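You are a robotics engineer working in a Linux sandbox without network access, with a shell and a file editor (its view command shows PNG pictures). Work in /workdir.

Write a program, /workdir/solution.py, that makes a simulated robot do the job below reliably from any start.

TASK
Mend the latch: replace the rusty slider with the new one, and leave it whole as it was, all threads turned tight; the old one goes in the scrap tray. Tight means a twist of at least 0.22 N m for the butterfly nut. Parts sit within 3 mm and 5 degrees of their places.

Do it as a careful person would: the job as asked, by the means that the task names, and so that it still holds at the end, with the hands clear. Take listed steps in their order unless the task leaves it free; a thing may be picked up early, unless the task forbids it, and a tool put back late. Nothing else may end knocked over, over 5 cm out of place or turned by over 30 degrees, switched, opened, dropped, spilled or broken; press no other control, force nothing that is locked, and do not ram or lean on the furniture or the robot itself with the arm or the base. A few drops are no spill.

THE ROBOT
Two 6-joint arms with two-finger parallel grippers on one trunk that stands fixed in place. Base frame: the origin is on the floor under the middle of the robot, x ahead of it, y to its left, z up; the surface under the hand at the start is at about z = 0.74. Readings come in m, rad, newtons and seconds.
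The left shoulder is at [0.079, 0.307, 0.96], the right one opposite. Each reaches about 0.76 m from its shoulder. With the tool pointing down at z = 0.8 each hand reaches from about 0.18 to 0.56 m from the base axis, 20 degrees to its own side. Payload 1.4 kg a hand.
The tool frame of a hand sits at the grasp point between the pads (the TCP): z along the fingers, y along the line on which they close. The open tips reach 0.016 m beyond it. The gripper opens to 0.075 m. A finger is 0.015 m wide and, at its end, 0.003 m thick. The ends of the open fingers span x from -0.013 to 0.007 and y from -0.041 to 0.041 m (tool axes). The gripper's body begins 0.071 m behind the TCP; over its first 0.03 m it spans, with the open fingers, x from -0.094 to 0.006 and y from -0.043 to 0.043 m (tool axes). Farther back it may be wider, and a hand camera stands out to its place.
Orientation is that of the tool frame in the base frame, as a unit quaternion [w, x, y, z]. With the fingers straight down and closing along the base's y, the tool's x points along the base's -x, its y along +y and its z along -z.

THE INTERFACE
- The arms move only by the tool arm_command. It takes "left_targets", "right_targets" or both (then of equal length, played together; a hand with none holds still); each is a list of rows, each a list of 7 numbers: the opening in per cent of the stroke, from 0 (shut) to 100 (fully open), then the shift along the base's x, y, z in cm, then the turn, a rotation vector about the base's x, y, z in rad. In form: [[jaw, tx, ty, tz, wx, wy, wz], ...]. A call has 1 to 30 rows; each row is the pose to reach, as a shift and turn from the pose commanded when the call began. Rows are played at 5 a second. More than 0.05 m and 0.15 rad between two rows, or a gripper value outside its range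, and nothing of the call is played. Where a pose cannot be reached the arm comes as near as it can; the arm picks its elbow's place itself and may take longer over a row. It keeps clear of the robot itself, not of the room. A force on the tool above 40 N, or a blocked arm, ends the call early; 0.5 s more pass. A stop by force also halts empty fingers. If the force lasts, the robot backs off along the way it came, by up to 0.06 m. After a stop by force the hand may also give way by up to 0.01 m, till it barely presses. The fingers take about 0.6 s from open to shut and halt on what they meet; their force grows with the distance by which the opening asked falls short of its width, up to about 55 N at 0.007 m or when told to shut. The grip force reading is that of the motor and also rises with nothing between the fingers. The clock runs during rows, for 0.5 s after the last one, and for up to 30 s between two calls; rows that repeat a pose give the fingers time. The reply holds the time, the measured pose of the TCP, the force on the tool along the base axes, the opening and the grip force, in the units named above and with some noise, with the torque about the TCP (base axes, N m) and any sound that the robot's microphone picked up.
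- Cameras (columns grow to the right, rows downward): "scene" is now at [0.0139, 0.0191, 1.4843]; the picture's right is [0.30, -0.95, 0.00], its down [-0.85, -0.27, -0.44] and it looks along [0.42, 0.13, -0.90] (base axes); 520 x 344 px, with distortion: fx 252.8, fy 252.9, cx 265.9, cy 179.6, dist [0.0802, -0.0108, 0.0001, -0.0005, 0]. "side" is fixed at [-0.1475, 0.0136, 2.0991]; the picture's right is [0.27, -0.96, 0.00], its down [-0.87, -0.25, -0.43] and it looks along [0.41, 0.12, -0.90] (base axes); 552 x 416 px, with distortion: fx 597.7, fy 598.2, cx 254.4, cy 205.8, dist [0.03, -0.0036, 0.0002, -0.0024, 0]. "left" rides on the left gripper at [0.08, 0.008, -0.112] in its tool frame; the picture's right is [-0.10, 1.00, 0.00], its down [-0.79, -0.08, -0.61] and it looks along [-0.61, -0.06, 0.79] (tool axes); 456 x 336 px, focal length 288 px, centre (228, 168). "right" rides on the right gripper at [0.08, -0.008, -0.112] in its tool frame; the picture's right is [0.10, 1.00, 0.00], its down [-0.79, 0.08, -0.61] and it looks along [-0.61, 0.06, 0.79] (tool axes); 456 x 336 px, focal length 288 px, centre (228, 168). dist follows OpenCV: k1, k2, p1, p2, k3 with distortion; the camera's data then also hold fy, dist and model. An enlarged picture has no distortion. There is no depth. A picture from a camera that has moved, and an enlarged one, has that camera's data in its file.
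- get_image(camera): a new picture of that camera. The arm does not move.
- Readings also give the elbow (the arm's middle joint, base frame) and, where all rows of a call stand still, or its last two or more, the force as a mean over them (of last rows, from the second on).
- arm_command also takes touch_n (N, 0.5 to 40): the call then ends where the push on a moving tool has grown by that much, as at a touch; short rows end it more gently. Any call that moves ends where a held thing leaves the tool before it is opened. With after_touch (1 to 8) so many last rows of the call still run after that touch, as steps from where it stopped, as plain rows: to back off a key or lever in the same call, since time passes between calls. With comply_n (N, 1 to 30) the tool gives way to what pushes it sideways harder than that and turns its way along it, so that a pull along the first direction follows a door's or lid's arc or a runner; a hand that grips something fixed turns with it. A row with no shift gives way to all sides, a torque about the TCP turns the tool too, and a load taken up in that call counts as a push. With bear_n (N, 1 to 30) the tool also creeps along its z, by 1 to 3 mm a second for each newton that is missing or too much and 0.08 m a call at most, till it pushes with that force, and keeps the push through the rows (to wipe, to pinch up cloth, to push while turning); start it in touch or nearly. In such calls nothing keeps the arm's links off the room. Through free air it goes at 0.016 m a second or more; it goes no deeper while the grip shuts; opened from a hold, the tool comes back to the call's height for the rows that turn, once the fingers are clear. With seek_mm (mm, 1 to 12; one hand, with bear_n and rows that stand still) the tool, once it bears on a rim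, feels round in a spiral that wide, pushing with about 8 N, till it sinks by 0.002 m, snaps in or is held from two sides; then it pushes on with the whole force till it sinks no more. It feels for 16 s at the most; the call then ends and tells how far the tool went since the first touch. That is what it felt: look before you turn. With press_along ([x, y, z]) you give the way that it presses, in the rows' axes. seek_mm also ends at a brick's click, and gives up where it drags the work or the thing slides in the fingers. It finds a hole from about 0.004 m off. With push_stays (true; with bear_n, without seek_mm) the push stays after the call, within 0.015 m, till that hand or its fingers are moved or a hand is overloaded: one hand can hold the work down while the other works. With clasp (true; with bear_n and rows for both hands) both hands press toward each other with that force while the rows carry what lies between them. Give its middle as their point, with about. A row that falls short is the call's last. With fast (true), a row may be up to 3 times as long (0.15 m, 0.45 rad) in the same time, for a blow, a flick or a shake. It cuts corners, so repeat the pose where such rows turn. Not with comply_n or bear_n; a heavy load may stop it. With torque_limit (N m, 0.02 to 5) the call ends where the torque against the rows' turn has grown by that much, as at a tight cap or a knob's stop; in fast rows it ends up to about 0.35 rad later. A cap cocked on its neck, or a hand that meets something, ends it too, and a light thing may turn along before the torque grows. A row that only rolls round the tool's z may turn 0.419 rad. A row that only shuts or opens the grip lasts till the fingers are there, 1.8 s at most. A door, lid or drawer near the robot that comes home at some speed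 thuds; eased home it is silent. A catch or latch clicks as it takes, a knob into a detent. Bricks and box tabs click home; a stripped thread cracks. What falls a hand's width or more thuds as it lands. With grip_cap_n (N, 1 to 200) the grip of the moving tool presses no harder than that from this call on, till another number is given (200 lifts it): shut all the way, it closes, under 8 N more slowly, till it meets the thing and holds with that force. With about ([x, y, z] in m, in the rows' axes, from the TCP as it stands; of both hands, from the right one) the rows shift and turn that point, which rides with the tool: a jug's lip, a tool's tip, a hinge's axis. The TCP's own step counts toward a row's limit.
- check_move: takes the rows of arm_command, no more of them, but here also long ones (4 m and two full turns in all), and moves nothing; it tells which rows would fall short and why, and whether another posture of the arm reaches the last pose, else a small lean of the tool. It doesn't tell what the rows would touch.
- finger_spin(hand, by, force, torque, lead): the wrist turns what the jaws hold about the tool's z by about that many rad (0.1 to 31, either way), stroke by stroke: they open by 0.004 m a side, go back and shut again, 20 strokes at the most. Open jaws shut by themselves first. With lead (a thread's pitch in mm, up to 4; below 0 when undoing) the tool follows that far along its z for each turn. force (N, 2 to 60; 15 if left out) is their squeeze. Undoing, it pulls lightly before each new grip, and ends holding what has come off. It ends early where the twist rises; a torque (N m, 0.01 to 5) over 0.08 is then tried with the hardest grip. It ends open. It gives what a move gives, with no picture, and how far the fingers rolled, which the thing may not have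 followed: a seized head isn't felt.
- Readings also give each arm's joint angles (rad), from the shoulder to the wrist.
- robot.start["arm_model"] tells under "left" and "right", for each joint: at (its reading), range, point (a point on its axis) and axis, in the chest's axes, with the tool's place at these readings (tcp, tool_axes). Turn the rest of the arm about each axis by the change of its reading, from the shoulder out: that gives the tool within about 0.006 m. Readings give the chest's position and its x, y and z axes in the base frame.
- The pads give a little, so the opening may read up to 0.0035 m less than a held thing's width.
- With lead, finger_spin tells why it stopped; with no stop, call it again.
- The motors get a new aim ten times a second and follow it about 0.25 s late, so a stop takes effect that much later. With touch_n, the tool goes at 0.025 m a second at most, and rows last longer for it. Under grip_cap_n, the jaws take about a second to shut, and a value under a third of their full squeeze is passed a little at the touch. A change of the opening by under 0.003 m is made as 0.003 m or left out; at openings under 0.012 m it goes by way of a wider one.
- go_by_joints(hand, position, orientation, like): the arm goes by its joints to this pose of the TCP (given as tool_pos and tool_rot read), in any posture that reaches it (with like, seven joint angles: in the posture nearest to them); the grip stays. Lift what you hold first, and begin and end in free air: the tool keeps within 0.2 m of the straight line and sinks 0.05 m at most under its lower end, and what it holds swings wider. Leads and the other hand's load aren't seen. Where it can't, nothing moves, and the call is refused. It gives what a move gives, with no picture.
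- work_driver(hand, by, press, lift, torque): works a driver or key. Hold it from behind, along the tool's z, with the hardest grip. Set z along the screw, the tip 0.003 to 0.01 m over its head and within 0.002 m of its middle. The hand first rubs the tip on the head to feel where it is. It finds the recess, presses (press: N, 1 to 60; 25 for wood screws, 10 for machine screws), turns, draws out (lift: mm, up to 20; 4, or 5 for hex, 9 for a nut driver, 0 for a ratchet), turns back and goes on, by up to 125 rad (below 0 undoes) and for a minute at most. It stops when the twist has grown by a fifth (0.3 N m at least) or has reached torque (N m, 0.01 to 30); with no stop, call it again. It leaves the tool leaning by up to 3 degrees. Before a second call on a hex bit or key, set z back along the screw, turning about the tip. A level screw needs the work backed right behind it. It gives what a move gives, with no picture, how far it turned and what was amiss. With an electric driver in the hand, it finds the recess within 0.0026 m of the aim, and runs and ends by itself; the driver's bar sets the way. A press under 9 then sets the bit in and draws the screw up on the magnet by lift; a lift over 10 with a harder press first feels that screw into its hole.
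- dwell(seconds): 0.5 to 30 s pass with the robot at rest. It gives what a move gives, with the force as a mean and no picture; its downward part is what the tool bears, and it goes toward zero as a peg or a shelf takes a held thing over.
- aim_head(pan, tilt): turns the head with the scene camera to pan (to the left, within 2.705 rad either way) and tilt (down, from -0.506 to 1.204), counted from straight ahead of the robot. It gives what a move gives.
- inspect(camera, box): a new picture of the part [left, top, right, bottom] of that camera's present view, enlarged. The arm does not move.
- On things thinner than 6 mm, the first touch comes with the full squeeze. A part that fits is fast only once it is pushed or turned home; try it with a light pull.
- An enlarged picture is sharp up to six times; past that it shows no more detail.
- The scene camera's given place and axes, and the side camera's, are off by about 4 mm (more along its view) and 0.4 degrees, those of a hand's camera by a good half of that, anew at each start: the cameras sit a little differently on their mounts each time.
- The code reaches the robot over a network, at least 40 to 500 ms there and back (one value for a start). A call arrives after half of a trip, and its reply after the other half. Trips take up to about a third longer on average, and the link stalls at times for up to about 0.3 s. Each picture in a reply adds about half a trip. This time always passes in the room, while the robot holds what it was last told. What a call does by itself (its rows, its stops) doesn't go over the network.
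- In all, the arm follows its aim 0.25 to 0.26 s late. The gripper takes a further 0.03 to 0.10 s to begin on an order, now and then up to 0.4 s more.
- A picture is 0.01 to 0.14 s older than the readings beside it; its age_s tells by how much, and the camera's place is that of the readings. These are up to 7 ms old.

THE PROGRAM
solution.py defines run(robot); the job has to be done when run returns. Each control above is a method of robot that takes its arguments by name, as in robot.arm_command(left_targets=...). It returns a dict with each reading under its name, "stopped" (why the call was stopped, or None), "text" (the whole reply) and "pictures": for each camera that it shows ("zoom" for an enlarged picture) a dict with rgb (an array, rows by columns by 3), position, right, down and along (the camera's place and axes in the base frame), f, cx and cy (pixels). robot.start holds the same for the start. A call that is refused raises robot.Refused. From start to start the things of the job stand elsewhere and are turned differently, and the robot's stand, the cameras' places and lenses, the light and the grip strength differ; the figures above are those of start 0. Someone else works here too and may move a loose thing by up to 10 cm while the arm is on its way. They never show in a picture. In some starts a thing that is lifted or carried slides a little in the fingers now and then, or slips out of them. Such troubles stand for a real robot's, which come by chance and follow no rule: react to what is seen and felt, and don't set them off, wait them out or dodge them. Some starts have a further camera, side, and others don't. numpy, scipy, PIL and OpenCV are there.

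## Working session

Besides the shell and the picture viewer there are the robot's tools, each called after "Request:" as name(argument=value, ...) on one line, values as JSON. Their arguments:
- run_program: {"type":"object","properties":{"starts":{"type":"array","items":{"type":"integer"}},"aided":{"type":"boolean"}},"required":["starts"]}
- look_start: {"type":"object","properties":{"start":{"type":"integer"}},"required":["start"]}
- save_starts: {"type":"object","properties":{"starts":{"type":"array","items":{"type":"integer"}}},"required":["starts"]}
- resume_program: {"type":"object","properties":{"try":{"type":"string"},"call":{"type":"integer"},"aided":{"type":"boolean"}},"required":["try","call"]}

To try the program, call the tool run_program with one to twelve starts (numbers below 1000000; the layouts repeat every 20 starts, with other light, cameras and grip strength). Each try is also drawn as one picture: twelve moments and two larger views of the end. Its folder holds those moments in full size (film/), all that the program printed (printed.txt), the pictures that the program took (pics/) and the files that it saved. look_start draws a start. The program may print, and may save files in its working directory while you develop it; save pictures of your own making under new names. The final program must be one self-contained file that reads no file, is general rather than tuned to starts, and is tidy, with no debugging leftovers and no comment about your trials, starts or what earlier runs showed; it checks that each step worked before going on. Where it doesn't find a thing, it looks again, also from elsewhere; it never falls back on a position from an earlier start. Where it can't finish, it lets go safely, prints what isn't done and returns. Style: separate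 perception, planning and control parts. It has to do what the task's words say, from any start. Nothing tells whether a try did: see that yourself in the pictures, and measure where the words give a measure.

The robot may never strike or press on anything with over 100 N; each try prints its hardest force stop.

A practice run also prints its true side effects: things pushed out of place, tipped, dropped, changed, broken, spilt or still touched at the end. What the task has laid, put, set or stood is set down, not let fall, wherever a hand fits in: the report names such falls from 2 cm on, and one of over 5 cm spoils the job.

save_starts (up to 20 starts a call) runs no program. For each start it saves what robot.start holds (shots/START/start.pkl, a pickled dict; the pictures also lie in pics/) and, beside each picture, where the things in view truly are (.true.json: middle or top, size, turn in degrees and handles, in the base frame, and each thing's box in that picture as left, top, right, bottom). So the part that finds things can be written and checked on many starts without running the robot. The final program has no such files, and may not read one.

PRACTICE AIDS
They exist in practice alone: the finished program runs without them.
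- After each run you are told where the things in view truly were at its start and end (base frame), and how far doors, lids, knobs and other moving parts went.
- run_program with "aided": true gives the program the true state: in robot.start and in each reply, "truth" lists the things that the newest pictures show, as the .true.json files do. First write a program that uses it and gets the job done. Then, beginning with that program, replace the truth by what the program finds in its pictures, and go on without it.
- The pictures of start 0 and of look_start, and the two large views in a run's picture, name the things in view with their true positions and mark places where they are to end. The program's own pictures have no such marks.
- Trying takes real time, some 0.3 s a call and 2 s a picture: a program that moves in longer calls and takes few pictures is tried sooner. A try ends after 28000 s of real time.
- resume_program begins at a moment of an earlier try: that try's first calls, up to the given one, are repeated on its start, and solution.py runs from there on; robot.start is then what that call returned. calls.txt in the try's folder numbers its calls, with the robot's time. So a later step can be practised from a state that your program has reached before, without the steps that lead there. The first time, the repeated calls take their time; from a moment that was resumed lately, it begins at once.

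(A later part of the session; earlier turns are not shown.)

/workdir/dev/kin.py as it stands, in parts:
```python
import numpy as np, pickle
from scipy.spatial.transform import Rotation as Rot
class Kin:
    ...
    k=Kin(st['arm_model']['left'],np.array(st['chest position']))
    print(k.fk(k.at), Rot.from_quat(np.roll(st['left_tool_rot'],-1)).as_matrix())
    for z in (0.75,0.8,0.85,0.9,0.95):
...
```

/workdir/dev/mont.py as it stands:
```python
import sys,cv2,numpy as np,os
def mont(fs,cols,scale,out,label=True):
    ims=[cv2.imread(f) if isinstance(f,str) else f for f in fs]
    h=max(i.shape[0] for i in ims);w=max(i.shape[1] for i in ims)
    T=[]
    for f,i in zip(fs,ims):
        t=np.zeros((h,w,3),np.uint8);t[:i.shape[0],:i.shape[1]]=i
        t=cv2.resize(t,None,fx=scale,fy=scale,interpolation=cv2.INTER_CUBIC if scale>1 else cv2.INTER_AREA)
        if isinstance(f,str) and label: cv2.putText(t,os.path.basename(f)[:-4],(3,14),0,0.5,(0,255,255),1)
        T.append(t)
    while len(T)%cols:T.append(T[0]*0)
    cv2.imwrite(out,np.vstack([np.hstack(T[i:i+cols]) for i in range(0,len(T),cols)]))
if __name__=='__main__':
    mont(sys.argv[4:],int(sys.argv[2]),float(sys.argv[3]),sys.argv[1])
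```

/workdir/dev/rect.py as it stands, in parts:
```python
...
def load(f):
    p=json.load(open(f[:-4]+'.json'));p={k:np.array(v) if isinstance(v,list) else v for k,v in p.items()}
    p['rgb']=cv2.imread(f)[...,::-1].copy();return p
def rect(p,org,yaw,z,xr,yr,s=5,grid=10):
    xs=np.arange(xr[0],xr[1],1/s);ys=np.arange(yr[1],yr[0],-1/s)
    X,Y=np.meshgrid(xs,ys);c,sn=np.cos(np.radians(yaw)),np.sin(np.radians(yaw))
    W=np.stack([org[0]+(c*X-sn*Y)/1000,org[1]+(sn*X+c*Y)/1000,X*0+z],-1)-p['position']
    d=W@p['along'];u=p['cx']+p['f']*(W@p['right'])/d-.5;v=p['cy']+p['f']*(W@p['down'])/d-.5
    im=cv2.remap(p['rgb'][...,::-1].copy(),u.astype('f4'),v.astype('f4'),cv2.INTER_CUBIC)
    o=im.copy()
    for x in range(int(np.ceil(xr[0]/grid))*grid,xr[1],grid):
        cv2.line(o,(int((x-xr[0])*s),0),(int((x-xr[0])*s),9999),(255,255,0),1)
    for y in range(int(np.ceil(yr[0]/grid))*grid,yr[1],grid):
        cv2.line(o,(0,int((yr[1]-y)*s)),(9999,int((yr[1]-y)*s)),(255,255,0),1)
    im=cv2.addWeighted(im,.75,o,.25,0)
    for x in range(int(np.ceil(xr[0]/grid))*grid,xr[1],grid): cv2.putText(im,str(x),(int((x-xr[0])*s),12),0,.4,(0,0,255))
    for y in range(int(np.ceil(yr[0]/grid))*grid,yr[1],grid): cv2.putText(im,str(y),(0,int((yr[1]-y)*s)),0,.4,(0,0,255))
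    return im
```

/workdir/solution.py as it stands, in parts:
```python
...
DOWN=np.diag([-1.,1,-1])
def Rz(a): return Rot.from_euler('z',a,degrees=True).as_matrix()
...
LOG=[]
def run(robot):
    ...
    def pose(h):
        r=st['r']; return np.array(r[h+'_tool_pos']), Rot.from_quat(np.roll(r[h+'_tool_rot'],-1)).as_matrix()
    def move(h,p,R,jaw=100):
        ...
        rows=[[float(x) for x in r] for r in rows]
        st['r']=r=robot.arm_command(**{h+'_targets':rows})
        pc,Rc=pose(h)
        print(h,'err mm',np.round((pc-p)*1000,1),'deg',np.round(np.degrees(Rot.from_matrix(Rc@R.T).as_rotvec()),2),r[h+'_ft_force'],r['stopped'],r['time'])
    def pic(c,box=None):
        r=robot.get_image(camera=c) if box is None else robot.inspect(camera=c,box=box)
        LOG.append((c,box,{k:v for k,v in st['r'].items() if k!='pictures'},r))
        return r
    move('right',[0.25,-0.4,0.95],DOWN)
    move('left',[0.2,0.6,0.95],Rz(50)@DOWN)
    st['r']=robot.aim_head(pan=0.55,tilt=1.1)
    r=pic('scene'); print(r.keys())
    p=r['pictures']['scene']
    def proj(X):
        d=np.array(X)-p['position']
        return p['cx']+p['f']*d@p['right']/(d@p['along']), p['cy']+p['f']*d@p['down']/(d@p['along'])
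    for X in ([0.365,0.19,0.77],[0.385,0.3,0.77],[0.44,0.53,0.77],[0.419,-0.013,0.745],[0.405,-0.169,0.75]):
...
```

View /workdir/v/a.png

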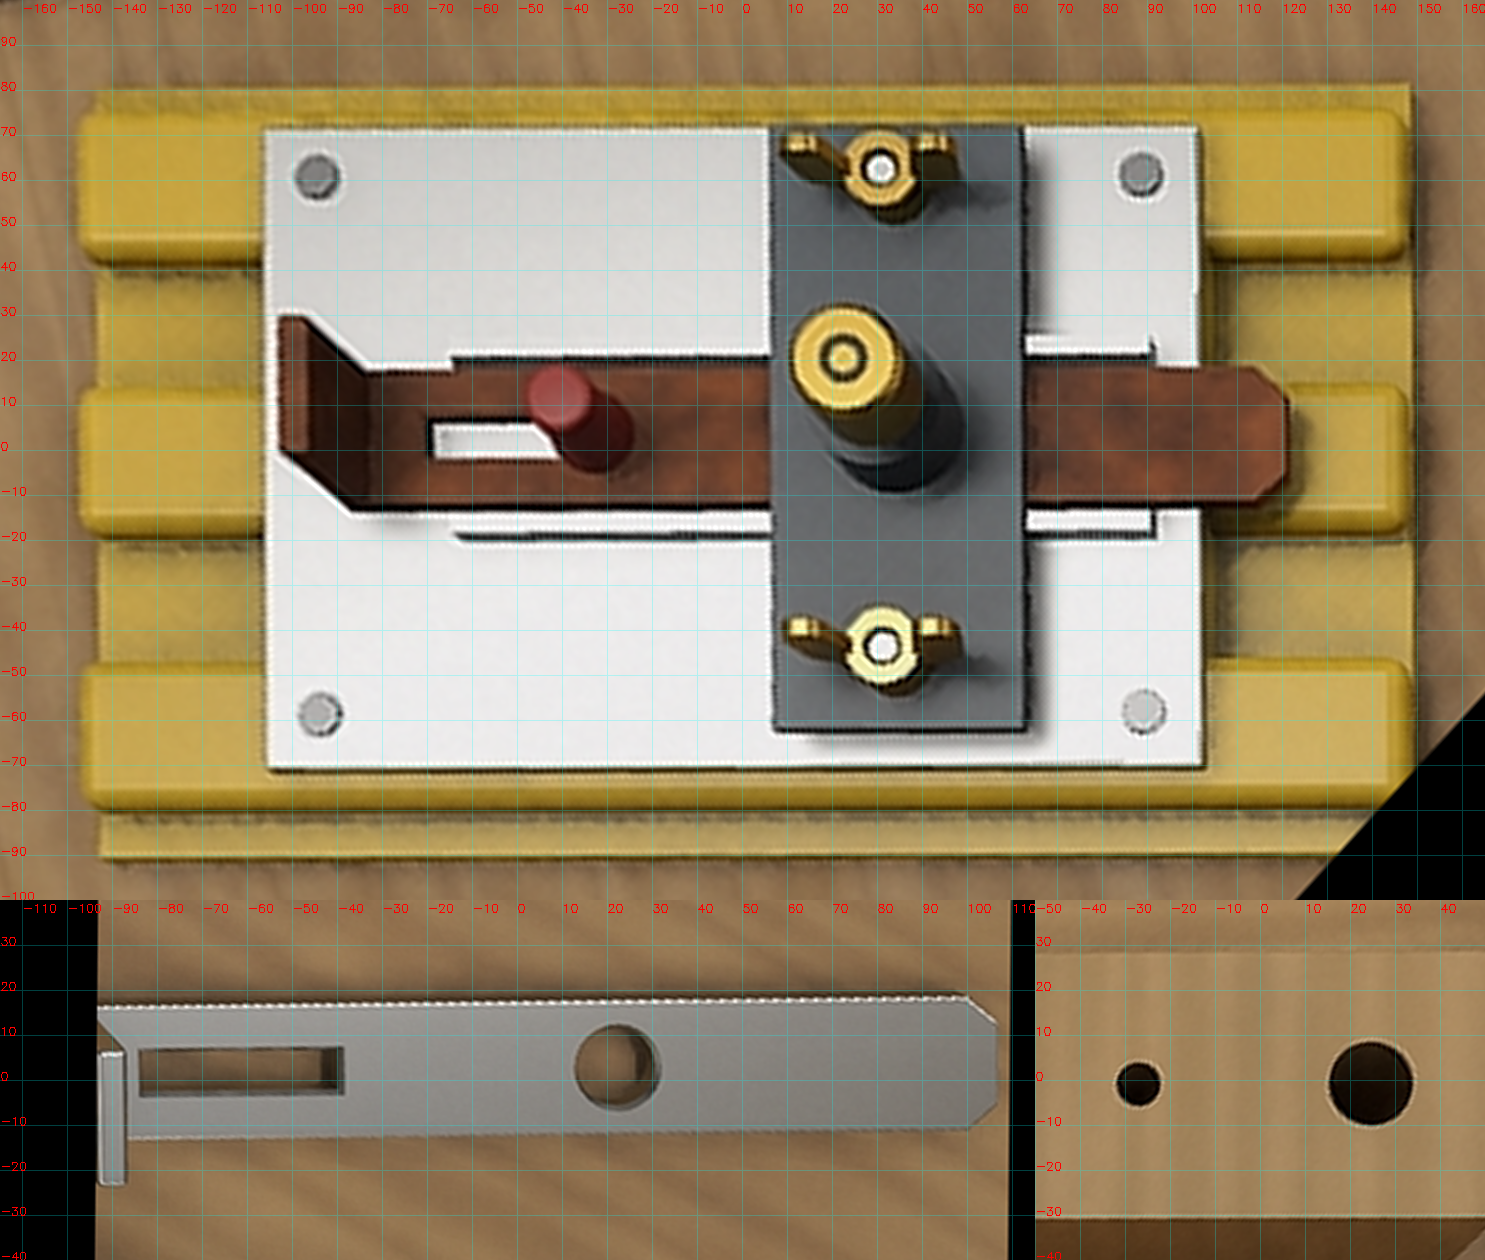

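```bash
cd /workdir; mkdir -p src; cat > src/a_geometry.py <<'E'
import numpy as np
import cv2
from scipy.spatial.transform import Rotation

MM = 0.001
DEG = np.pi / 180
UP = np.array([0.0, 0.0, 1.0])


# ======================================================================================
# Geometry: poses are 4 x 4 matrices, in metres
# ======================================================================================

def pose(position=(0, 0, 0), turn=(0, 0, 0)):
    """Pose from a position and a rotation vector or matrix."""
    T = np.eye(4)
    turn = np.asarray(turn, float)
    T[:3, :3] = turn if turn.ndim == 2 else cv2.Rodrigues(turn)[0]
    T[:3, 3] = position
    return T


def shift(x=0.0, y=0.0, z=0.0):
    return pose((x, y, z))


def spin(angle):
    return pose(turn=(0, 0, angle))


def inv(T):
    return pose(-T[:3, :3].T @ T[:3, 3], T[:3, :3].T)


def apply(T, points):
    return np.asarray(points, float) @ T[:3, :3].T + T[:3, 3]


def rotvec(T):
    return Rotation.from_matrix(T[:3, :3]).as_rotvec()


def yaw_of(T):
    return np.arctan2(T[1, 0], T[0, 0])


def tilt_of(T):
    return np.arccos(np.clip(T[2, 2], -1, 1))


def wrap(angle, period=2 * np.pi):
    return (angle + period / 2) % period - period / 2


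def norm(v):
    return float(np.linalg.norm(v))


def unit(v):
    return v / np.maximum(np.linalg.norm(v, axis=-1, keepdims=True), 1e-12)


def gap(A, B):
    """The shift and the turn (6 numbers, outer axes) that take pose A to pose B."""
    return np.r_[B[:3, 3] - A[:3, 3], rotvec(B[:3, :3] @ A[:3, :3].T)]


def nudged(T, step):
    """Pose T shifted and turned about its own origin by step (6 numbers, outer axes)."""
    return pose(T[:3, 3] + step[:3], pose(turn=step[3:])[:3, :3] @ T[:3, :3])
E
cat > src/b_shapes.py <<'E'


# ======================================================================================
# Perception 1: shapes of the things (sizes in mm, z = 0 at each thing's foot)
# ======================================================================================

class Shape:
    """Convex solids, which hide what is behind them, and points along their edges."""

    def __init__(self, step=2.0):
        self.step = step
        self.points = np.zeros((0, 3))
        self.tangents = np.zeros((0, 3))
        self.solids = []
        self.barrels = []

    def _add(self, points, tangents):
        self.points = np.vstack([self.points, points * MM])
        self.tangents = np.vstack([self.tangents, unit(tangents)])

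    def line(self, a, b):
        a, b = np.array(a, float), np.array(b, float)
        n = max(1, int(norm(b - a) / self.step + 0.37))
        self._add(a + np.outer((np.arange(n) + 0.5) / n, b - a), np.tile(b - a, (n, 1)))
        return self

    def outline(self, corners, z):
        for a, b in zip(corners, np.roll(corners, -1, axis=0)):
            self.line((*a, z), (*b, z))
        return self

    def circle(self, x, y, radius, z):
        n = max(12, int(2 * np.pi * radius / self.step))
        a = 2 * np.pi * np.arange(n) / n
        self._add(np.c_[x + radius * np.cos(a), y + radius * np.sin(a), np.full(n, z)],
                  np.c_[-np.sin(a), np.cos(a), np.zeros(n)])
        return self

    def solid(self, corners):
        planes = ConvexHull(np.array(corners, float) * MM).equations
        self.solids.append(np.unique(planes.round(7), axis=0))
        return self

    def prism(self, corners, low, high, foot=True):
        self.solid([(*c, z) for c in corners for z in (low, high)]).outline(corners, high)
        if foot:
            self.outline(corners, low)
        for c in corners:
            self.line((*c, low), (*c, high))
        return self

    def box(self, x0, x1, y0, y1, low, high, foot=True):
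        return self.prism([(x0, y0), (x1, y0), (x1, y1), (x0, y1)], low, high, foot)

    def cylinder(self, x, y, radius, low, high, foot=True, top=True):
        a = np.arange(14) * np.pi / 7
        self.solid([(x + radius * np.cos(t), y + radius * np.sin(t), z) for t in a for z in (low, high)])
        self.barrels.append(np.array([x, y, radius, low, high]) * MM)
        if top:
            self.circle(x, y, radius, high)
        if foot:
            self.circle(x, y, radius, low)
        return self

    def edges(self, eye):
        """Edge points and their directions, with the flanks of cylinders as seen from eye."""
        points, tangents = [self.points], [self.tangents]
        for x, y, radius, low, high in self.barrels:
            away = np.hypot(eye[0] - x, eye[1] - y)
            if away < 1.2 * radius:
                continue
            n = max(1, int((high - low) / (self.step * MM) + 0.37))
            z = low + (np.arange(n) + 0.5) / n * (high - low)
            for side in (-1, 1):
                a = np.arctan2(eye[1] - y, eye[0] - x) + side * np.arccos(radius / away)
                points.append(np.c_[np.full(n, x + radius * np.cos(a)), np.full(n, y + radius * np.sin(a)), z])
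                tangents.append(np.tile(UP, (n, 1)))
        return np.vstack(points), np.vstack(tangents)

    def hides(self, eye, points, margin=-0.15 * MM):
        """Which of the points lie behind this shape, grown by margin, as seen from eye."""
        hidden = np.zeros(len(points), bool)
        for planes in self.solids:
            at_point = points @ planes[:, :3].T + planes[:, 3] - margin
            rate = planes[:, :3] @ eye + planes[:, 3] - margin - at_point
            cross = -at_point / np.where(np.abs(rate) < 1e-12, 1e-12, rate)
            enter = np.where(rate < 0, cross, 0).max(1).clip(0)
            leave = np.where(rate >= 0, cross, 1).min(1).clip(None, 1)
            hidden |= enter < leave
        return hidden
E
sed -i 's/^from scipy.spatial.transform import Rotation/from scipy.spatial import ConvexHull\nfrom scipy.spatial.transform import Rotation/' src/a_geometry.py
cat > src/d_fit.py <<'E'


# ======================================================================================
# Perception 2: pictures, and fitting shapes to the edges in them
# ======================================================================================

class View:
    """A picture with its pinhole camera. eye is the camera's pose as the robot reads it."""

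    BINS = 12

    def __init__(self, picture):
        self.f, self.cx, self.cy = picture["f"], picture["cx"] - 0.5, picture["cy"] - 0.5
        self.rgb = np.ascontiguousarray(picture["rgb"], np.uint8)
        self.dist = np.array(picture.get("dist", np.zeros(5)), float)
        self.lens = np.array([[self.f, 0, self.cx], [0, picture.get("fy", self.f), self.cy], [0, 0, 1]])
        if self.dist.any():
            ideal = np.array([[self.f, 0, self.cx], [0, self.f, self.cy], [0, 0, 1]])
            self.rgb = cv2.undistort(self.rgb, self.lens, self.dist, None, ideal)
        self.height, self.width = self.rgb.shape[:2]
        axes = np.c_[picture["right"], picture["down"], picture["along"]]
        self.eye = pose(picture["position"], Rotation.from_matrix(axes).as_matrix())
        self.blind = np.zeros((self.height, self.width), bool)
        r, g, b = cv2.split(cv2.GaussianBlur(self.rgb.astype(np.float32), (0, 0), 0.7))
        self.colour = cv2.merge([(r + g + b) / 3, 1.3 * (r - g), 0.8 * (g - b)])
        level = cv2.GaussianBlur((r + g + b) / 3, (0, 0), 2.0)[..., None] + 25
        self.du = cv2.Sobel(self.colour, cv2.CV_32F, 1, 0, scale=1 / 8) / level
        self.dv = cv2.Sobel(self.colour, cv2.CV_32F, 0, 1, scale=1 / 8) / level
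        self._closeness = {}

    def pixels(self, points):
        """Pixels of points given in the camera's frame."""
        return points[..., :2] / np.maximum(points[..., 2:], 1e-3) * self.f + (self.cx, self.cy)

    def rays(self, pixels):
        flat = (np.asarray(pixels, float) - (self.cx, self.cy)) / self.f
        return np.concatenate([flat, np.ones_like(flat[..., :1])], axis=-1)

    def shows(self, pixels, border=2):
        u, v = np.rint(pixels).astype(int).T
        inside = (u >= border) & (u < self.width - border) & (v >= border) & (v < self.height - border)
        return inside & ~self.blind[v.clip(0, self.height - 1), u.clip(0, self.width - 1)]

    @staticmethod
    def clearness(contrast):
        return contrast ** 2 / (contrast ** 2 + 0.025 ** 2)

    def edges_across(self, pixels, normals, reach):
        """Offsets and clearness (0 to 1) of the edges met along each normal, within reach."""
        steps = np.arange(-reach - 0.5, reach + 0.75, 0.5)
        at = (pixels[:, None] + steps[:, None] * normals[:, None]).astype(np.float32)
        du, dv = (cv2.remap(d, at[..., 0], at[..., 1], cv2.INTER_CUBIC) for d in (self.du, self.dv))
        nu, nv = normals[:, 0, None, None], normals[:, 1, None, None]
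        across = np.linalg.norm(du * nu + dv * nv, axis=2)
        along = np.linalg.norm(dv * nu - du * nv, axis=2)
        before, here, after = across[:, :-2], across[:, 1:-1], across[:, 2:]
        peak = (here > before) & (here >= after)
        offsets = steps[1:-1] + 0.25 * ((after - before) / np.maximum(2 * here - before - after, 1e-9)).clip(-1, 1)
        aligned = (here ** 2 / (here ** 2 + along[:, 1:-1] ** 2 + 1e-12)) ** 4
        foremost = here / (cv2.dilate(here, np.ones((1, 11))) + 1e-9)
        return offsets, peak * aligned * self.clearness(here) * np.minimum(1, 2 * foremost) ** 2

    def closeness(self, blur):
        """For each edge direction, a map of how near a clear edge of that direction is."""
        if blur not in self._closeness:
            uu, vv, uv = ((a * b).sum(2) for a, b in ((self.du, self.du), (self.dv, self.dv), (self.du, self.dv)))
            angle = 0.5 * np.arctan2(2 * uv, uu - vv)
            contrast = np.sqrt(np.hypot(uu - vv, 2 * uv))
            du, dv = ((contrast * f(angle) * 4000).astype(np.int16) for f in (np.cos, np.sin))
            edge = (cv2.Canny(du, dv, 60, 120, L2gradient=True) > 0) & ~self.blind
            maps = []
            for k in range(self.BINS):
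                mine = edge & (np.abs(wrap(angle - k * np.pi / self.BINS, np.pi)) < np.pi / self.BINS)
                away = cv2.distanceTransform((~mine).astype(np.uint8), cv2.DIST_L2, 3).clip(0, 99)
                maps.append(np.where(self.blind, 0.25, np.exp(-0.5 * (away / blur) ** 2)))
            self._closeness[blur] = np.array(maps, np.float32)
        return self._closeness[blur]


def visible_edges(view, parts, T, covers=(), spacing=2.5, border=2):
    """Edge points and directions (own frame) of a group of (shape, pose) whose pose in the camera is T.

    covers are (shape, pose in the camera) of other things that may be in the way."""
    eye = inv(T)[:3, 3]
    points, tangents = [], []
    for shape, P in parts:
        p, t = shape.edges(apply(inv(P), eye))
        p, t = apply(P, p), t @ P[:3, :3].T
        pixels = view.pixels(apply(T, p))
        length = np.linalg.norm(view.pixels(apply(T, p + t * shape.step * MM)) - pixels, axis=1)
        keep = np.diff(np.floor(np.cumsum(np.minimum(length / spacing, 1))), prepend=0) > 0
        keep &= view.shows(pixels, border) & (apply(T, p)[:, 2] > 0.03)
        points.append(p[keep])
        tangents.append(t[keep])
    points, tangents = np.vstack(points), np.vstack(tangents)
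    hidden = np.zeros(len(points), bool)
    for shape, P in parts:
        hidden |= shape.hides(apply(inv(P), eye), apply(inv(P), points))
    for shape, P in covers:
        hidden |= shape.hides(inv(P)[:3, 3], apply(inv(P) @ T, points), 1.5 * MM)
    return points[~hidden], tangents[~hidden]


def outline_in(view, T, points, tangents):
    """Camera-frame points, their pixels and the normals of their edges in the picture."""
    seen = apply(T, points)
    pixels = view.pixels(seen)
    along = unit(view.pixels(apply(T, points + 1e-4 * tangents)) - pixels)
    return seen, pixels, np.c_[-along[:, 1], along[:, 0]]


def slide_scores(view, pixels, normals, reach, blur):
    """How well an outline meets the picture's edges when slid by up to reach pixels each way."""
    maps = np.pad(view.closeness(blur), ((0, 0), (2 * reach,) * 2, (2 * reach,) * 2), constant_values=0.25)
    bins = np.rint(np.arctan2(normals[:, 1], normals[:, 0]) / np.pi * view.BINS).astype(int) % view.BINS
    corners = np.rint(pixels).astype(int).clip(-reach, (view.width + reach - 1, view.height + reach - 1)) + reach
    total = np.zeros((2 * reach + 1,) * 2, np.float32)
    for k, (u, v) in zip(bins, corners):
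        total += maps[k, v:v + 2 * reach + 1, u:u + 2 * reach + 1]
    return total / max(len(bins), 1)
E
cat > dev/ba.py <<'E'
import sys,glob,json,pickle,time
for f in ('a_geometry','b_shapes','d_fit'): exec(open(f'/workdir/src/{f}.py').read())
from rect import load
P0=dict(bx=150,by=88,bz=5,rx=147,ry=62,rw=15,rz=15,px=105,py=71,pz=18,pz0=15,vx=92,vy=60,vr=4.5,vz=19,
 g0=-60,g1=94,gi=16,go=20,gz=22,cz0=25,cz=29,bossr=15,bossz=45,lr=12,lz=61.5,lr2=10.5,lr3=5,lr4=3,
 sz=24,tab=6,ch=7,chy=7,s0=-66,s1=-22,sw=5,pinx=-28,pinr=7,pinz=44,pinr2=9,pinz2=27,nr=8,nz=39,ny=52,studr=3,nri=4.5,cx=40,sx=20)
def model(p):
    g=type('P',(),p)
    s=Shape(2.0)
    s.box(-g.bx,g.bx,-g.by,g.by,0,g.bz)
    for y in (-g.ry,0,g.ry): s.box(-g.rx,g.rx,y-g.rw,y+g.rw,g.bz,g.rz)
    s.box(-g.px,g.px,-g.py,g.py,g.pz0,g.pz)
    for a in (-1,1):
        for b in (-1,1): s.circle(a*g.vx,b*g.vy,g.vr,g.vz)
        s.box(g.g0,g.g1,a*g.gi,a*g.go,g.pz,g.gz)
        s.cylinder(g.cx,a*g.ny,g.nr,g.cz,g.nz).circle(g.cx,a*g.ny,g.studr,38).circle(g.cx,a*g.ny,g.nri,g.nz)
        for b in (-1,1): s.solid([(g.cx+b*x,a*g.ny+y,z) for x,z in ((7,31),(7,40),(11,51),(19,51),(19,40)) for y in (-2.5,2.5)])
    s.box(g.cx-28,g.cx+28,-67,67,g.cz0,g.cz).cylinder(g.cx,0,g.bossr,g.cz,g.bossz).cylinder(g.cx,0,g.lr,g.bossz,g.lz)
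    for r in (g.lr2,g.lr3,g.lr4): s.circle(g.cx,0,r,63)
    e=g.sx+105;b=g.sx-105
    s.prism([(b,-15),(e-g.ch,-15),(e,-15+g.chy),(e,15-g.chy),(e-g.ch,15),(b,15)],18,g.sz)
    s.box(b,b+g.tab,-15,15,g.sz,52)
    s.outline([(g.s0,-g.sw),(g.s1,-g.sw),(g.s1,g.sw),(g.s0,g.sw)],g.sz)
    s.cylinder(g.pinx,0,g.pinr,g.pinz2,g.pinz,foot=False).cylinder(g.pinx,0,g.pinr2,g.sz,g.pinz2)
    return s
def match(view,T,pts,tan,sig):
    seen,pix,nrm=outline_in(view,T,pts,tan)
    off,cl=view.edges_across(pix,nrm,max(2,round(2.5*sig)))
    w=cl*np.exp(-.5*(off/sig)**2)
    k=w.argmax(1);i=np.arange(len(k))
    r=off[i,k];wt=w[i,k]**2/(w.sum(1)+0.05)
    n3=np.c_[nrm,-(nrm*seen[:,:2]).sum(1)/seen[:,2]]*view.f/seen[:,2:]
    return r,wt,n3,seen
def refine(view,parts,T,sigs=(4,3,3,2,2,1.5,1.5,1,1,1,1)):
    for i,sig in enumerate(sigs):
        if i%4==0: pts,tan=visible_edges(view,parts,T)
        r,wt,n3,seen=match(view,T,pts,tan,sig)
        J=np.c_[n3,np.cross(seen-T[:3,3],n3)]
        H=J.T@(J*wt[:,None])+np.diag([1/.003**2]*3+[1/.02**2]*3)*sig**2
        T=nudged(T,np.linalg.solve(H,J.T@(wt*r)))
    return T,wt.mean()
def search(view,parts,T,reach=50):
    pts,tan=visible_edges(view,parts,T,spacing=6)
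    C=[]
    for roll in np.arange(-6,7,2)*DEG:
        for dz in (-.008,0,.008):
            T1=shift(z=dz)@spin(roll)@T
            seen,pix,nrm=outline_in(view,T1,pts,tan)
            S=slide_scores(view,pix,nrm,reach,2.5)
            v,u=np.unravel_index(S.argmax(),S.shape)
            a=unit(view.rays(pix.mean(0)));b=unit(view.rays(pix.mean(0)+(u-reach,v-reach)))
            C.append((S.max(),pose(turn=np.cross(a,b))@T1))
    C.sort(key=lambda c:-c[0])
    return max((refine(view,parts,refine(view,parts,c[1])[0]) for c in C[:3]),key=lambda x:x[1])
def draw(view,parts,T,s=2):
    im=cv2.resize(view.rgb[...,::-1],None,fx=s,fy=s,interpolation=cv2.INTER_CUBIC)
    pts,tan=visible_edges(view,parts,T)
    r,wt,_,_=match(view,T,pts,tan,1)
    for (u,v),w in zip(view.pixels(apply(T,pts)),wt):
        cv2.circle(im,(int((u+.5)*s),int((v+.5)*s)),1,(0,255,0) if w>.3 else (255,0,255),-1)
    return im
FING=[[(20,270),(150,128),(165,140),(165,298),(228,290),(228,258),(312,255),(293,135),(303,116),(455,265),(456,336),(70,336)]]
def blind(v):
    m=np.zeros(v.blind.shape,np.uint8)
    for poly in FING:
        q=(np.array(poly)-(227.5,167.5))/288.4*v.f+(v.cx,v.cy)
        cv2.fillPoly(m,[q.astype(np.int32)],1)
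    v.blind=m>0
if __name__=='__main__':
    L=pose((.374,.243,.74),(0,0,-103*DEG))
    parts=[(model(P0),np.eye(4))]
    V=[]
    for n in (15,21,27,33,39,45,51,57,63):
        v=View(load(f'/workdir/runs/003_start0/pics/{n:03d}_left.png'));blind(v)
        t=time.time();T,q=search(v,parts,inv(v.eye)@L)
        d=gap(v.eye,L@inv(T));print(n,round(q,2),np.round(d[:3]*1000,1),np.round(d[3:]/DEG,2),round(time.time()-t,1))
        V.append([v,T])
        z=View(load(f'/workdir/runs/003_start0/pics/{n+1:03d}_zoom.png'));blind(z)
        V.append([z,refine(z,parts,T)[0]])
    for f in ('002_start0/pics/008','003_start0/pics/006','003_start0/pics/007'):
        v=View(load(f'/workdir/runs/{f}_zoom.png'));T,q=search(v,parts,inv(v.eye)@L);V.append([v,T]);print(q)
    pickle.dump(V,open('/tmp/V.pkl','wb'))
    from mont import mont
    mont([draw(v,parts,T,1.5) for v,T in V[0:18:4]+V[-3:-2]],2,1,'/workdir/v/a.png')
E
cd dev; python3 ba.py
```

```text
15 0.6 [3.  0.9 7.7] [0.67 0.58 1.04] 0.8
21 0.61 [-1.2  0.6  6.4] [0.6  0.53 0.87] 0.8
27 0.62 [-1.1  2.4  7.2] [0.61 0.52 1.18] 0.8
33 0.59 [1.3 6.8 5.1] [0.41 0.93 1.15] 0.6
39 0.6 [3.5 6.4 3. ] [0.58 1.45 1.14] 0.7
45 0.58 [-1.2  0.8  7.4] [0.31 0.7  0.91] 0.9
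51 0.56 [-3.6  2.2  4.3] [-0.42  0.99  0.8 ] 0.8
57 0.59 [-3.3  3.8  4.1] [0.14 0.86 1.05] 0.7
63 0.52 [3.7 1.4 2.8] [ 1.03 -0.08  1.14] 0.7
0.6238204897849349
0.5812936958926678
0.6068813786230807
```

View /workdir/v/a.png

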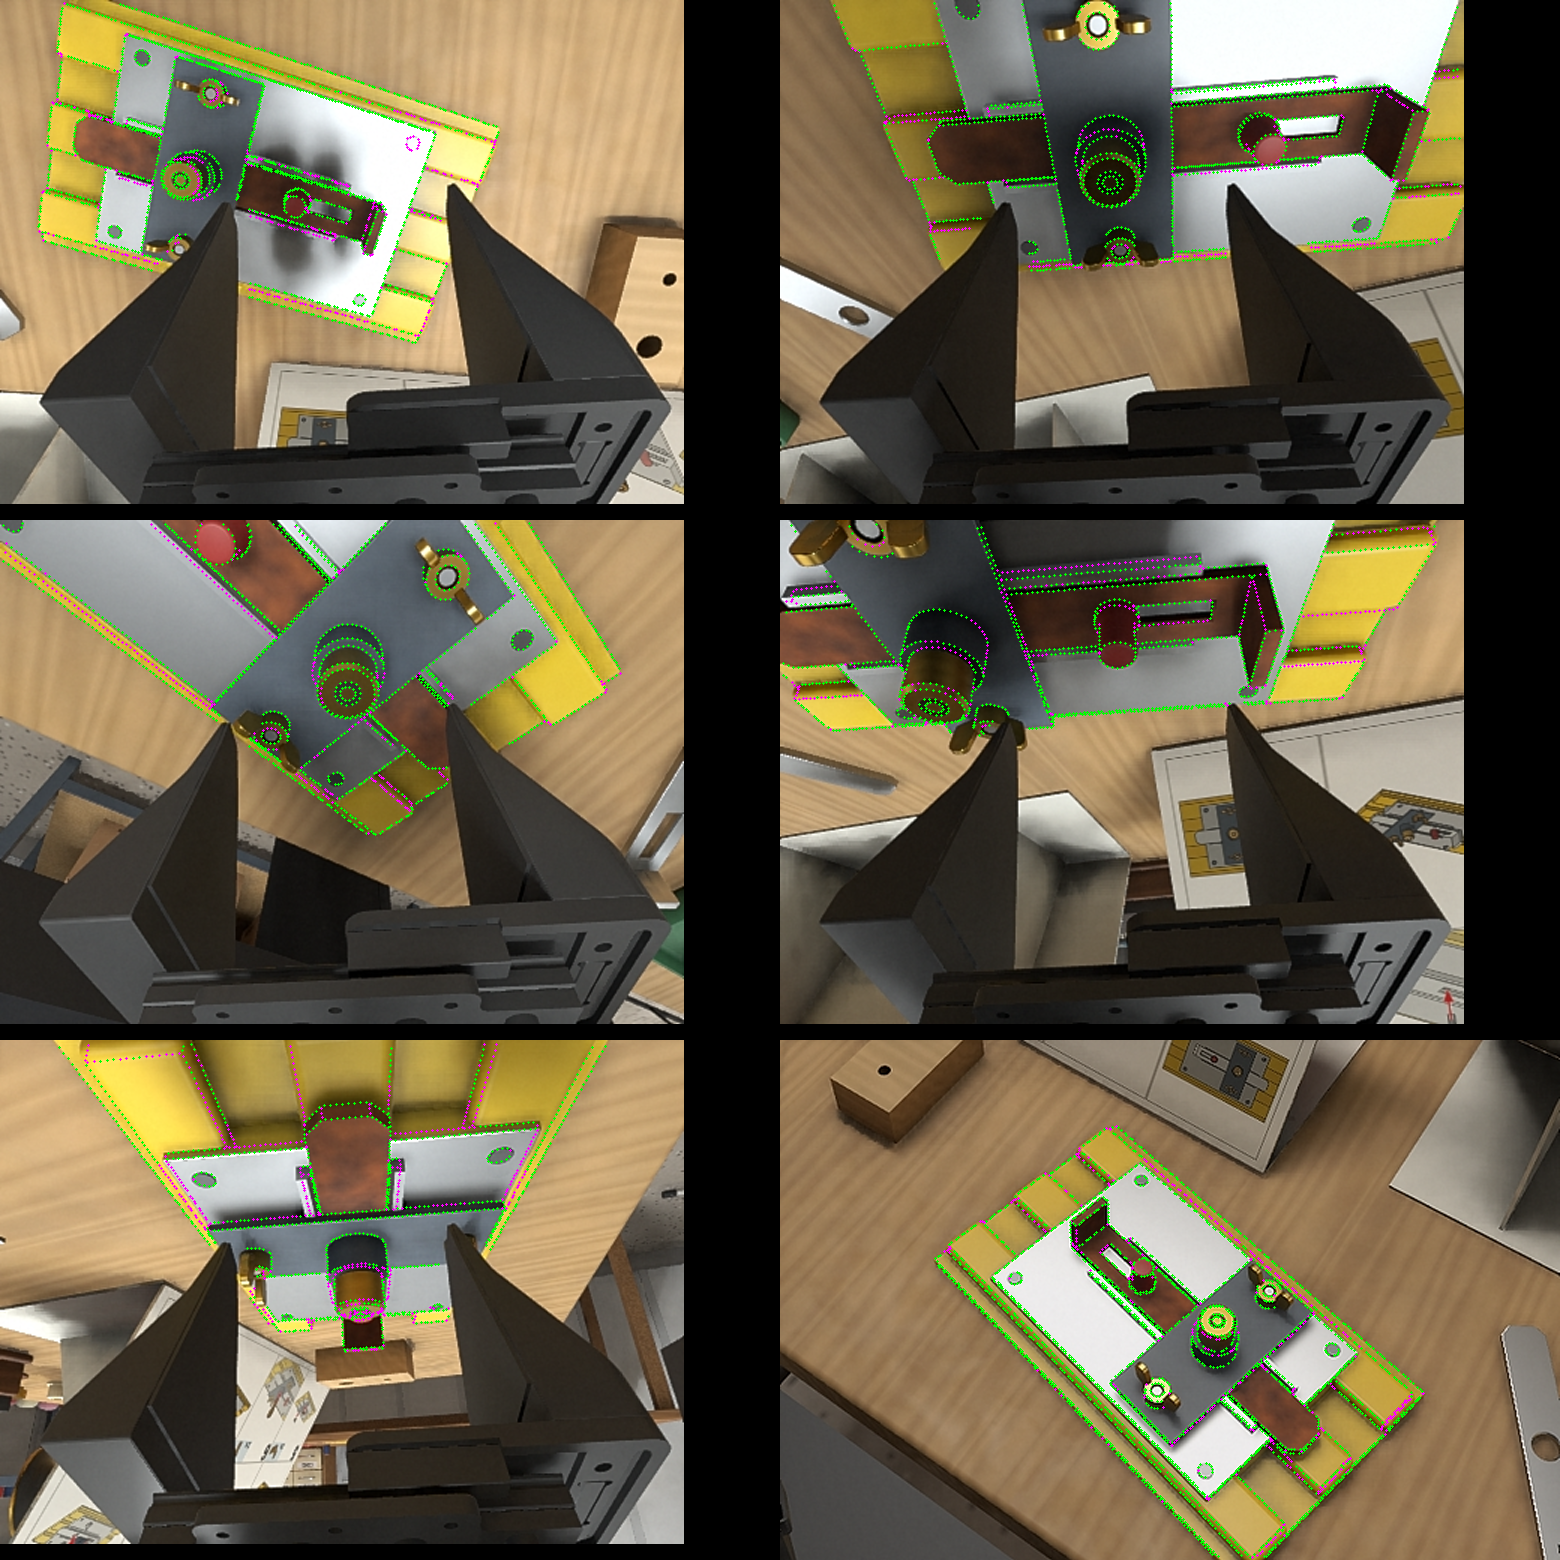

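```bash
cd /workdir/dev; cat > ba2.py <<'E'
from ba import *
from scipy.spatial import cKDTree
def bundle(V,model,P,free,sigs=(2,2,1.5,1.5,1,1,1,1),prior=2.0,posefree=True,verbose=True):
    P=dict(P);P00=dict(P)
    mk=lambda p:(lambda m:m if isinstance(m,list) else [m]*len(V))(model(p))
    for sig in sigs:
        S=mk(P);D=[mk({**P,k:P[k]+1e-4}) for k in free]
        n=len(free);N=n+6*len(V)
        H=np.zeros((N,N));b=np.zeros(N);Q=[]
        for j,(v,T) in enumerate(V):
            eye=inv(T)[:3,3];allp=S[j].edges(eye)[0]
            pts,tan=visible_edges(v,[(S[j],np.eye(4))],T,getattr(v,'covers',()))
            idx=cKDTree(allp).query(pts)[1]
            r,wt,n3,seen=match(v,T,pts,tan,sig);Q.append(wt.mean())
            Jp=np.array([(((d[j].edges(eye)[0][idx]-pts)/1e-4)@T[:3,:3].T*n3).sum(1) for d in D]).T
            J=np.c_[Jp,n3,np.cross(seen-T[:3,3],n3)]
            ii=np.r_[np.arange(n),n+6*j+np.arange(6)]
            H[np.ix_(ii,ii)]+=J.T@(J*wt[:,None]);b[ii]+=J.T@(wt*r)
        H[np.arange(n),np.arange(n)]+=1/prior**2;b[:n]+=np.array([P00[k]-P[k] for k in free])/prior**2
        H[np.arange(n,N),np.arange(n,N)]+=1e3 if posefree else 1e14
        x=np.linalg.solve(H,b);sd=np.sqrt(np.diag(np.linalg.inv(H)))*.6
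        for k,d in zip(free,x):P[k]+=d
        for j in range(len(V)):V[j][1]=nudged(V[j][1],x[n+6*j:n+6*j+6])
    if verbose: print('q',np.round(Q,2));print(', '.join(f'{k}={P[k]:.2f}({s:.2f})' for k,s in zip(free,sd)))
    return P
if __name__=='__main__':
    V=pickle.load(open('/tmp/V.pkl','rb'))
    P=bundle(V,model,P0,[k for k in P0 if k not in('pz',)])
    pickle.dump(P,open('P.pkl','wb'))
    parts=[(model(P),np.eye(4))]
    for s in range(20):
        st=pickle.load(open(f'../shots/{s}/start.pkl','rb'))
        t=[t for t in json.load(open(f'../shots/{s}/pics/000_side.true.json'))['things'] if t['name']=='latch plate'][0]
        L=pose((*t['centre'][:2],.74),(0,0,t['yaw']*DEG))
        o=[]
        for h in ('left','right'):
            v=View(st['pictures'][h]);blind(v)
            try:T,q=search(v,parts,inv(v.eye)@L)
            except Exception as e: continue
            tool=pose(st[h+'_tool_pos'],Rotation.from_quat(np.roll(st[h+'_tool_rot'],-1)).as_matrix())
            d=gap(tool,L@inv(T)@inv(v.eye)@tool);o.append(f'{h} {q:.2f} {np.round(d[:3]*1000,1)} {np.round(d[3:]/DEG,1)}')
        print(s,*o)
E
python3 ba2.py
```

```text
q [0.6  0.52 0.61 0.67 0.63 0.68 0.6  0.61 0.63 0.6  0.6  0.55 0.54 0.6
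 0.54 0.61 0.56 0.54 0.65 0.62 0.63]
bx=150.53(0.04), by=88.12(0.02), bz=3.62(0.03), rx=148.04(0.04), ry=61.67(0.02), rw=14.78(0.01), rz=14.63(0.03), px=105.20(0.02), py=71.89(0.01), pz0=17.88(0.02), vx=92.40(0.03), vy=60.24(0.03), vr=5.03(0.02), vz=18.84(0.04), g0=-61.08(0.10), g1=96.00(0.09), gi=15.50(0.01), go=19.88(0.01), gz=19.17(0.03), cz0=25.21(0.03), cz=28.53(0.02), bossr=15.00(0.01), bossz=45.24(0.04), lr=11.91(0.01), lz=61.36(0.03), lr2=10.50(0.01), lr3=5.19(0.02), lr4=2.95(0.02), sz=23.83(0.02), tab=6.13(0.03), ch=6.82(0.11), chy=5.74(0.10), s0=-66.02(0.06), s1=-22.00(1.20), sw=4.95(0.03), pinx=-28.29(0.02), pinr=7.30(0.02), pinz=44.02(0.04), pinr2=8.94(0.02), pinz2=24.87(0.08), nr=8.01(0.01), nz=38.58(0.03), ny=52.28(0.02), studr=3.00(1.20), nri=4.30(0.02), cx=40.06(0.02), sx=20.10(0.03)
0 left 0.59 [-2.5 -0.2  5.7] [-0.6  0.7  0.9] right 0.51 [-4.8  2.3  2.6] [-0.8 -2.4  4.7]
1 left 0.55 [-2.4  1.5  7.1] [ 0.9 -3.   0.2] right 0.48 [-4.4  7.3 -0.9] [ 1.  -1.3  3.8]
2 left 0.59 [ 1.7 -3.3  5.4] [ 0.5 -0.   4.7] right 0.49 [-2.6 -0.5  1.1] [0.2 0.9 0.3]
3 left 0.60 [ 2.9 -5.   8. ] [-0.7  3.6  2.3] right 0.49 [-9.6 11.5  3.9] [ 2.4 -2.5  5.9]
4 left 0.49 [ 2.1 -0.5  6.4] [-2.6 -1.3 -0.7] right 0.51 [ 1.4 -6.7 -2.6] [-0.8  3.  -5.3]
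5 left 0.57 [-2.5 -5.8  2.1] [-1.8  1.6  3.2] right 0.58 [-0.8  7.8 -3.7] [ 0.1 -2.4  2.8]
6 left 0.52 [-1.9  1.7  2. ] [ 0.9 -1.4  1.5] right 0.50 [ 13.3 -22.7   3.3] [-3.7  4.9 -1.9]
7 left 0.58 [-4.5  0.3  6.8] [ 1.  -2.7  2. ] right 0.56 [-1.4 -2.4  5.5] [-1.4  0.3 -3.1]
8 left 0.55 [ 0.6 -2.4 11.5] [-1.1  1.2 -4.9] right 0.46 [1.1 0.7 1.3] [ 0.2  1.  -1.4]
9 left 0.60 [-3.7  2.1  3.7] [-1.5 -2.2  0.9] right 0.48 [-1.5 -3.8  5.4] [-1.2 -0.4  3.5]
10 left 0.57 [-3.   4.6  2.7] [ 0.9 -3.1  1.5] right 0.52 [-4.1  2.   1.6] [ 0.3 -0.6  0.4]
11 left 0.60 [1.5 1.3 2.6] [0.6 0.2 1.4] right 0.54 [ 0.8 -9.9 -1.3] [-2.9  2.   1.1]
12 left 0.59 [ 1.2 -1.4  2.4] [-1.   0.3  2.7] right 0.56 [-3.9 -2.4 -0.3] [-0.8  0.1 -2.2]
13 left 0.63 [-1.5  0.4  2.5] [-0.4 -0.3 -3.2] right 0.55 [ 4.9 -8.7  1.1] [-2.5  1.6 -1.8]
14 left 0.61 [-5.2 -0.6  4.4] [-1.1  2.4  1.1] right 0.53 [1.2 0.6 1.5] [-0.6 -2.7 -0.6]
15 left 0.58 [0.1 0.8 1.9] [-1.2 -1.7  1.6] right 0.53 [-4.   7.7  0.9] [-0.1 -2.  -0.2]
16 left 0.60 [ 0.9 -3.1  1.4] [-1.7  0.3  4.3] right 0.61 [  3.  -11.1  -5.8] [-4.3  0.1 -0.4]
17 left 0.58 [-4.4  2.9  3.3] [ 2.6  0.2 -4.9] right 0.52 [-3.9 -0.7  1.4] [ 0.5  0.4 -0.5]
18 left 0.49 [-4.   4.1  6.5] [-1.1  1.7 -2.2] right 0.47 [-5.3  2.1  9.4] [ 1.   1.9 -2.4]
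19 left 0.58 [-4.8  1.4  2.2] [ 0.6  1.  -0.1] right 0.55 [-1.3 -0.3 -2.8] [-0.7 -2.2 -2.3]
```

```bash
cd /workdir; python3 - <<'E'
s=open('solution.py').read()
i=s.index("    move('right',[0.25")
s=s[:i]+'''    def jaw(h,j):
        st['r']=r=robot.arm_command(**{h+'_targets':[[j,0,0,0,0,0,0]]*2}); print(j,r[h+'_width'],r[h+'_gripper_force'],r['time'])
    move('right',[0.3,-0.4,0.9],DOWN)
    move('left',[0.35,0.65,0.88],Rz(50)@DOWN)
    for h in ('left','right'):
        for j in (100,60,25,0):
            jaw(h,j)
            pic(h)
            pic(h,[133,90,323,230])
        jaw(h,100)
    st['r']=robot.aim_head(pan=0.3,tilt=0.9)
    r=pic('scene'); p=r['pictures']['scene']
    def proj(X):
        d=np.array(X)-p['position']
        return p['cx']+p['f']*d@p['right']/(d@p['along']), p['cy']+p['f']*d@p['down']/(d@p['along'])
    move('left',[0.33,0.35,0.98],DOWN)
    P=np.array([0.38,0.1,1.1]); a=P-p['position']; a/=np.linalg.norm(a)
    z=np.array([0.7,-0.7,0.3]); z-=a*(z@a); z/=np.linalg.norm(z)
    for ang in (0,-90,-70):
        x=-a; R=np.c_[x,np.cross(z,x),z]@Rz(ang)
        try:
            st['r']=robot.go_by_joints(hand='left',position=P.tolist(),orientation=np.roll(Rot.from_matrix(R).as_quat(),1).tolist())
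        except robot.Refused as e: print(e); continue
        for j in ((100,0) if ang==0 else (100,)):
            jaw('left',j)
            u,v=proj(P-0.025*z); pic('scene',[int(u-44),int(v-29),int(u+44),int(v+29)])
    pickle.dump(LOG,open('log.pkl','wb'))
'''
open('solution.py','w').write(s)
E
```

```text
(no output)
```

Request:
run_program(starts=[0])

```text
start 0: the program ran to its end; ended at 35 s after 34 calls; force stops 0; side effects: none; picture: runs/004_start0/film.png
truly, at the start (base frame, m): latch plate middle [0.374, 0.243, 0.759], turned -103.0 degrees; slider middle [0.419, -0.013, 0.757], turned 32.0 degrees; latch cover middle [0.365, 0.204, 0.775], turned -103.0 degrees; stop pin middle [0.38, 0.27, 0.765], turned -103.0 degrees; butterfly nut middle [0.314, 0.216, 0.78], turned -103.0 degrees; butterfly nut middle [0.416, 0.192, 0.78], turned -103.0 degrees; cylinder lock middle [0.365, 0.204, 0.776], turned -103.0 degrees; rusty slider middle [0.369, 0.224, 0.775], turned -103.0 degrees; scrap top [0.405, -0.169, 0.744], turned -93.0 degrees; lock holder middle [0.44, 0.53, 0.76], turned -90.0 degrees; scrap tray middle [0.405, -0.169, 0.752], turned -93.0 degrees; latch leaflet middle [0.618, 0.461, 0.873], turned -91.0 degrees; radio leaflet middle [0.659, -0.04, 0.873], turned 90.0 degrees
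truly, at the end (base frame, m): latch plate middle [0.374, 0.243, 0.759], turned -103.0 degrees; slider middle [0.419, -0.013, 0.757], turned 32.0 degrees; latch cover middle [0.365, 0.204, 0.775], turned -103.0 degrees; stop pin middle [0.38, 0.27, 0.765], turned -103.0 degrees; butterfly nut middle [0.314, 0.216, 0.78], turned -103.0 degrees; butterfly nut middle [0.416, 0.192, 0.78], turned -103.0 degrees; cylinder lock middle [0.365, 0.204, 0.776], turned -103.0 degrees; rusty slider middle [0.369, 0.224, 0.775], turned -103.0 degrees; scrap top [0.405, -0.169, 0.744], turned -93.0 degrees; lock holder middle [0.44, 0.53, 0.76], turned -90.0 degrees; scrap tray middle [0.405, -0.169, 0.752], turned -93.0 degrees; latch leaflet middle [0.618, 0.461, 0.873], turned -91.0 degrees
right err mm [-7.8 -0.2  0.1] deg [-0.69  0.8   0.  ] [-2.9, 2.8, -0.1] None 4.3
left err mm [2.7 1.7 5. ] deg [ 0.86 -0.48 -0.97] [-6.4, -7.9, -0.7] None 7.3
100 0.0749 0.0 8.5
60 0.0449 0.0 10.8
25 0.0191 0.1 13.0
0 0.0 42.2 15.2
100 0.0742 0.0 18.5
100 0.0749 0.0 19.7
60 0.0449 0.0 22.0
25 0.0191 0.2 24.2
0 0.0 42.3 26.5
100 0.0749 0.0 28.9
left err mm [-2.3  1.7 -7. ] deg [-0.46  0.92  0.69] [4.8, 1.6, 1.4] None 34.2
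it found no way there; nothing moved
it found no way there; nothing moved
it found no way there; nothing moved
```

```bash
cd /workdir; P=$(ls -d runs/* | tail -1)/pics; python3 dev/mont.py v/a.png 3 1 $P/*_zoom.png
```

```text
(no output)
```

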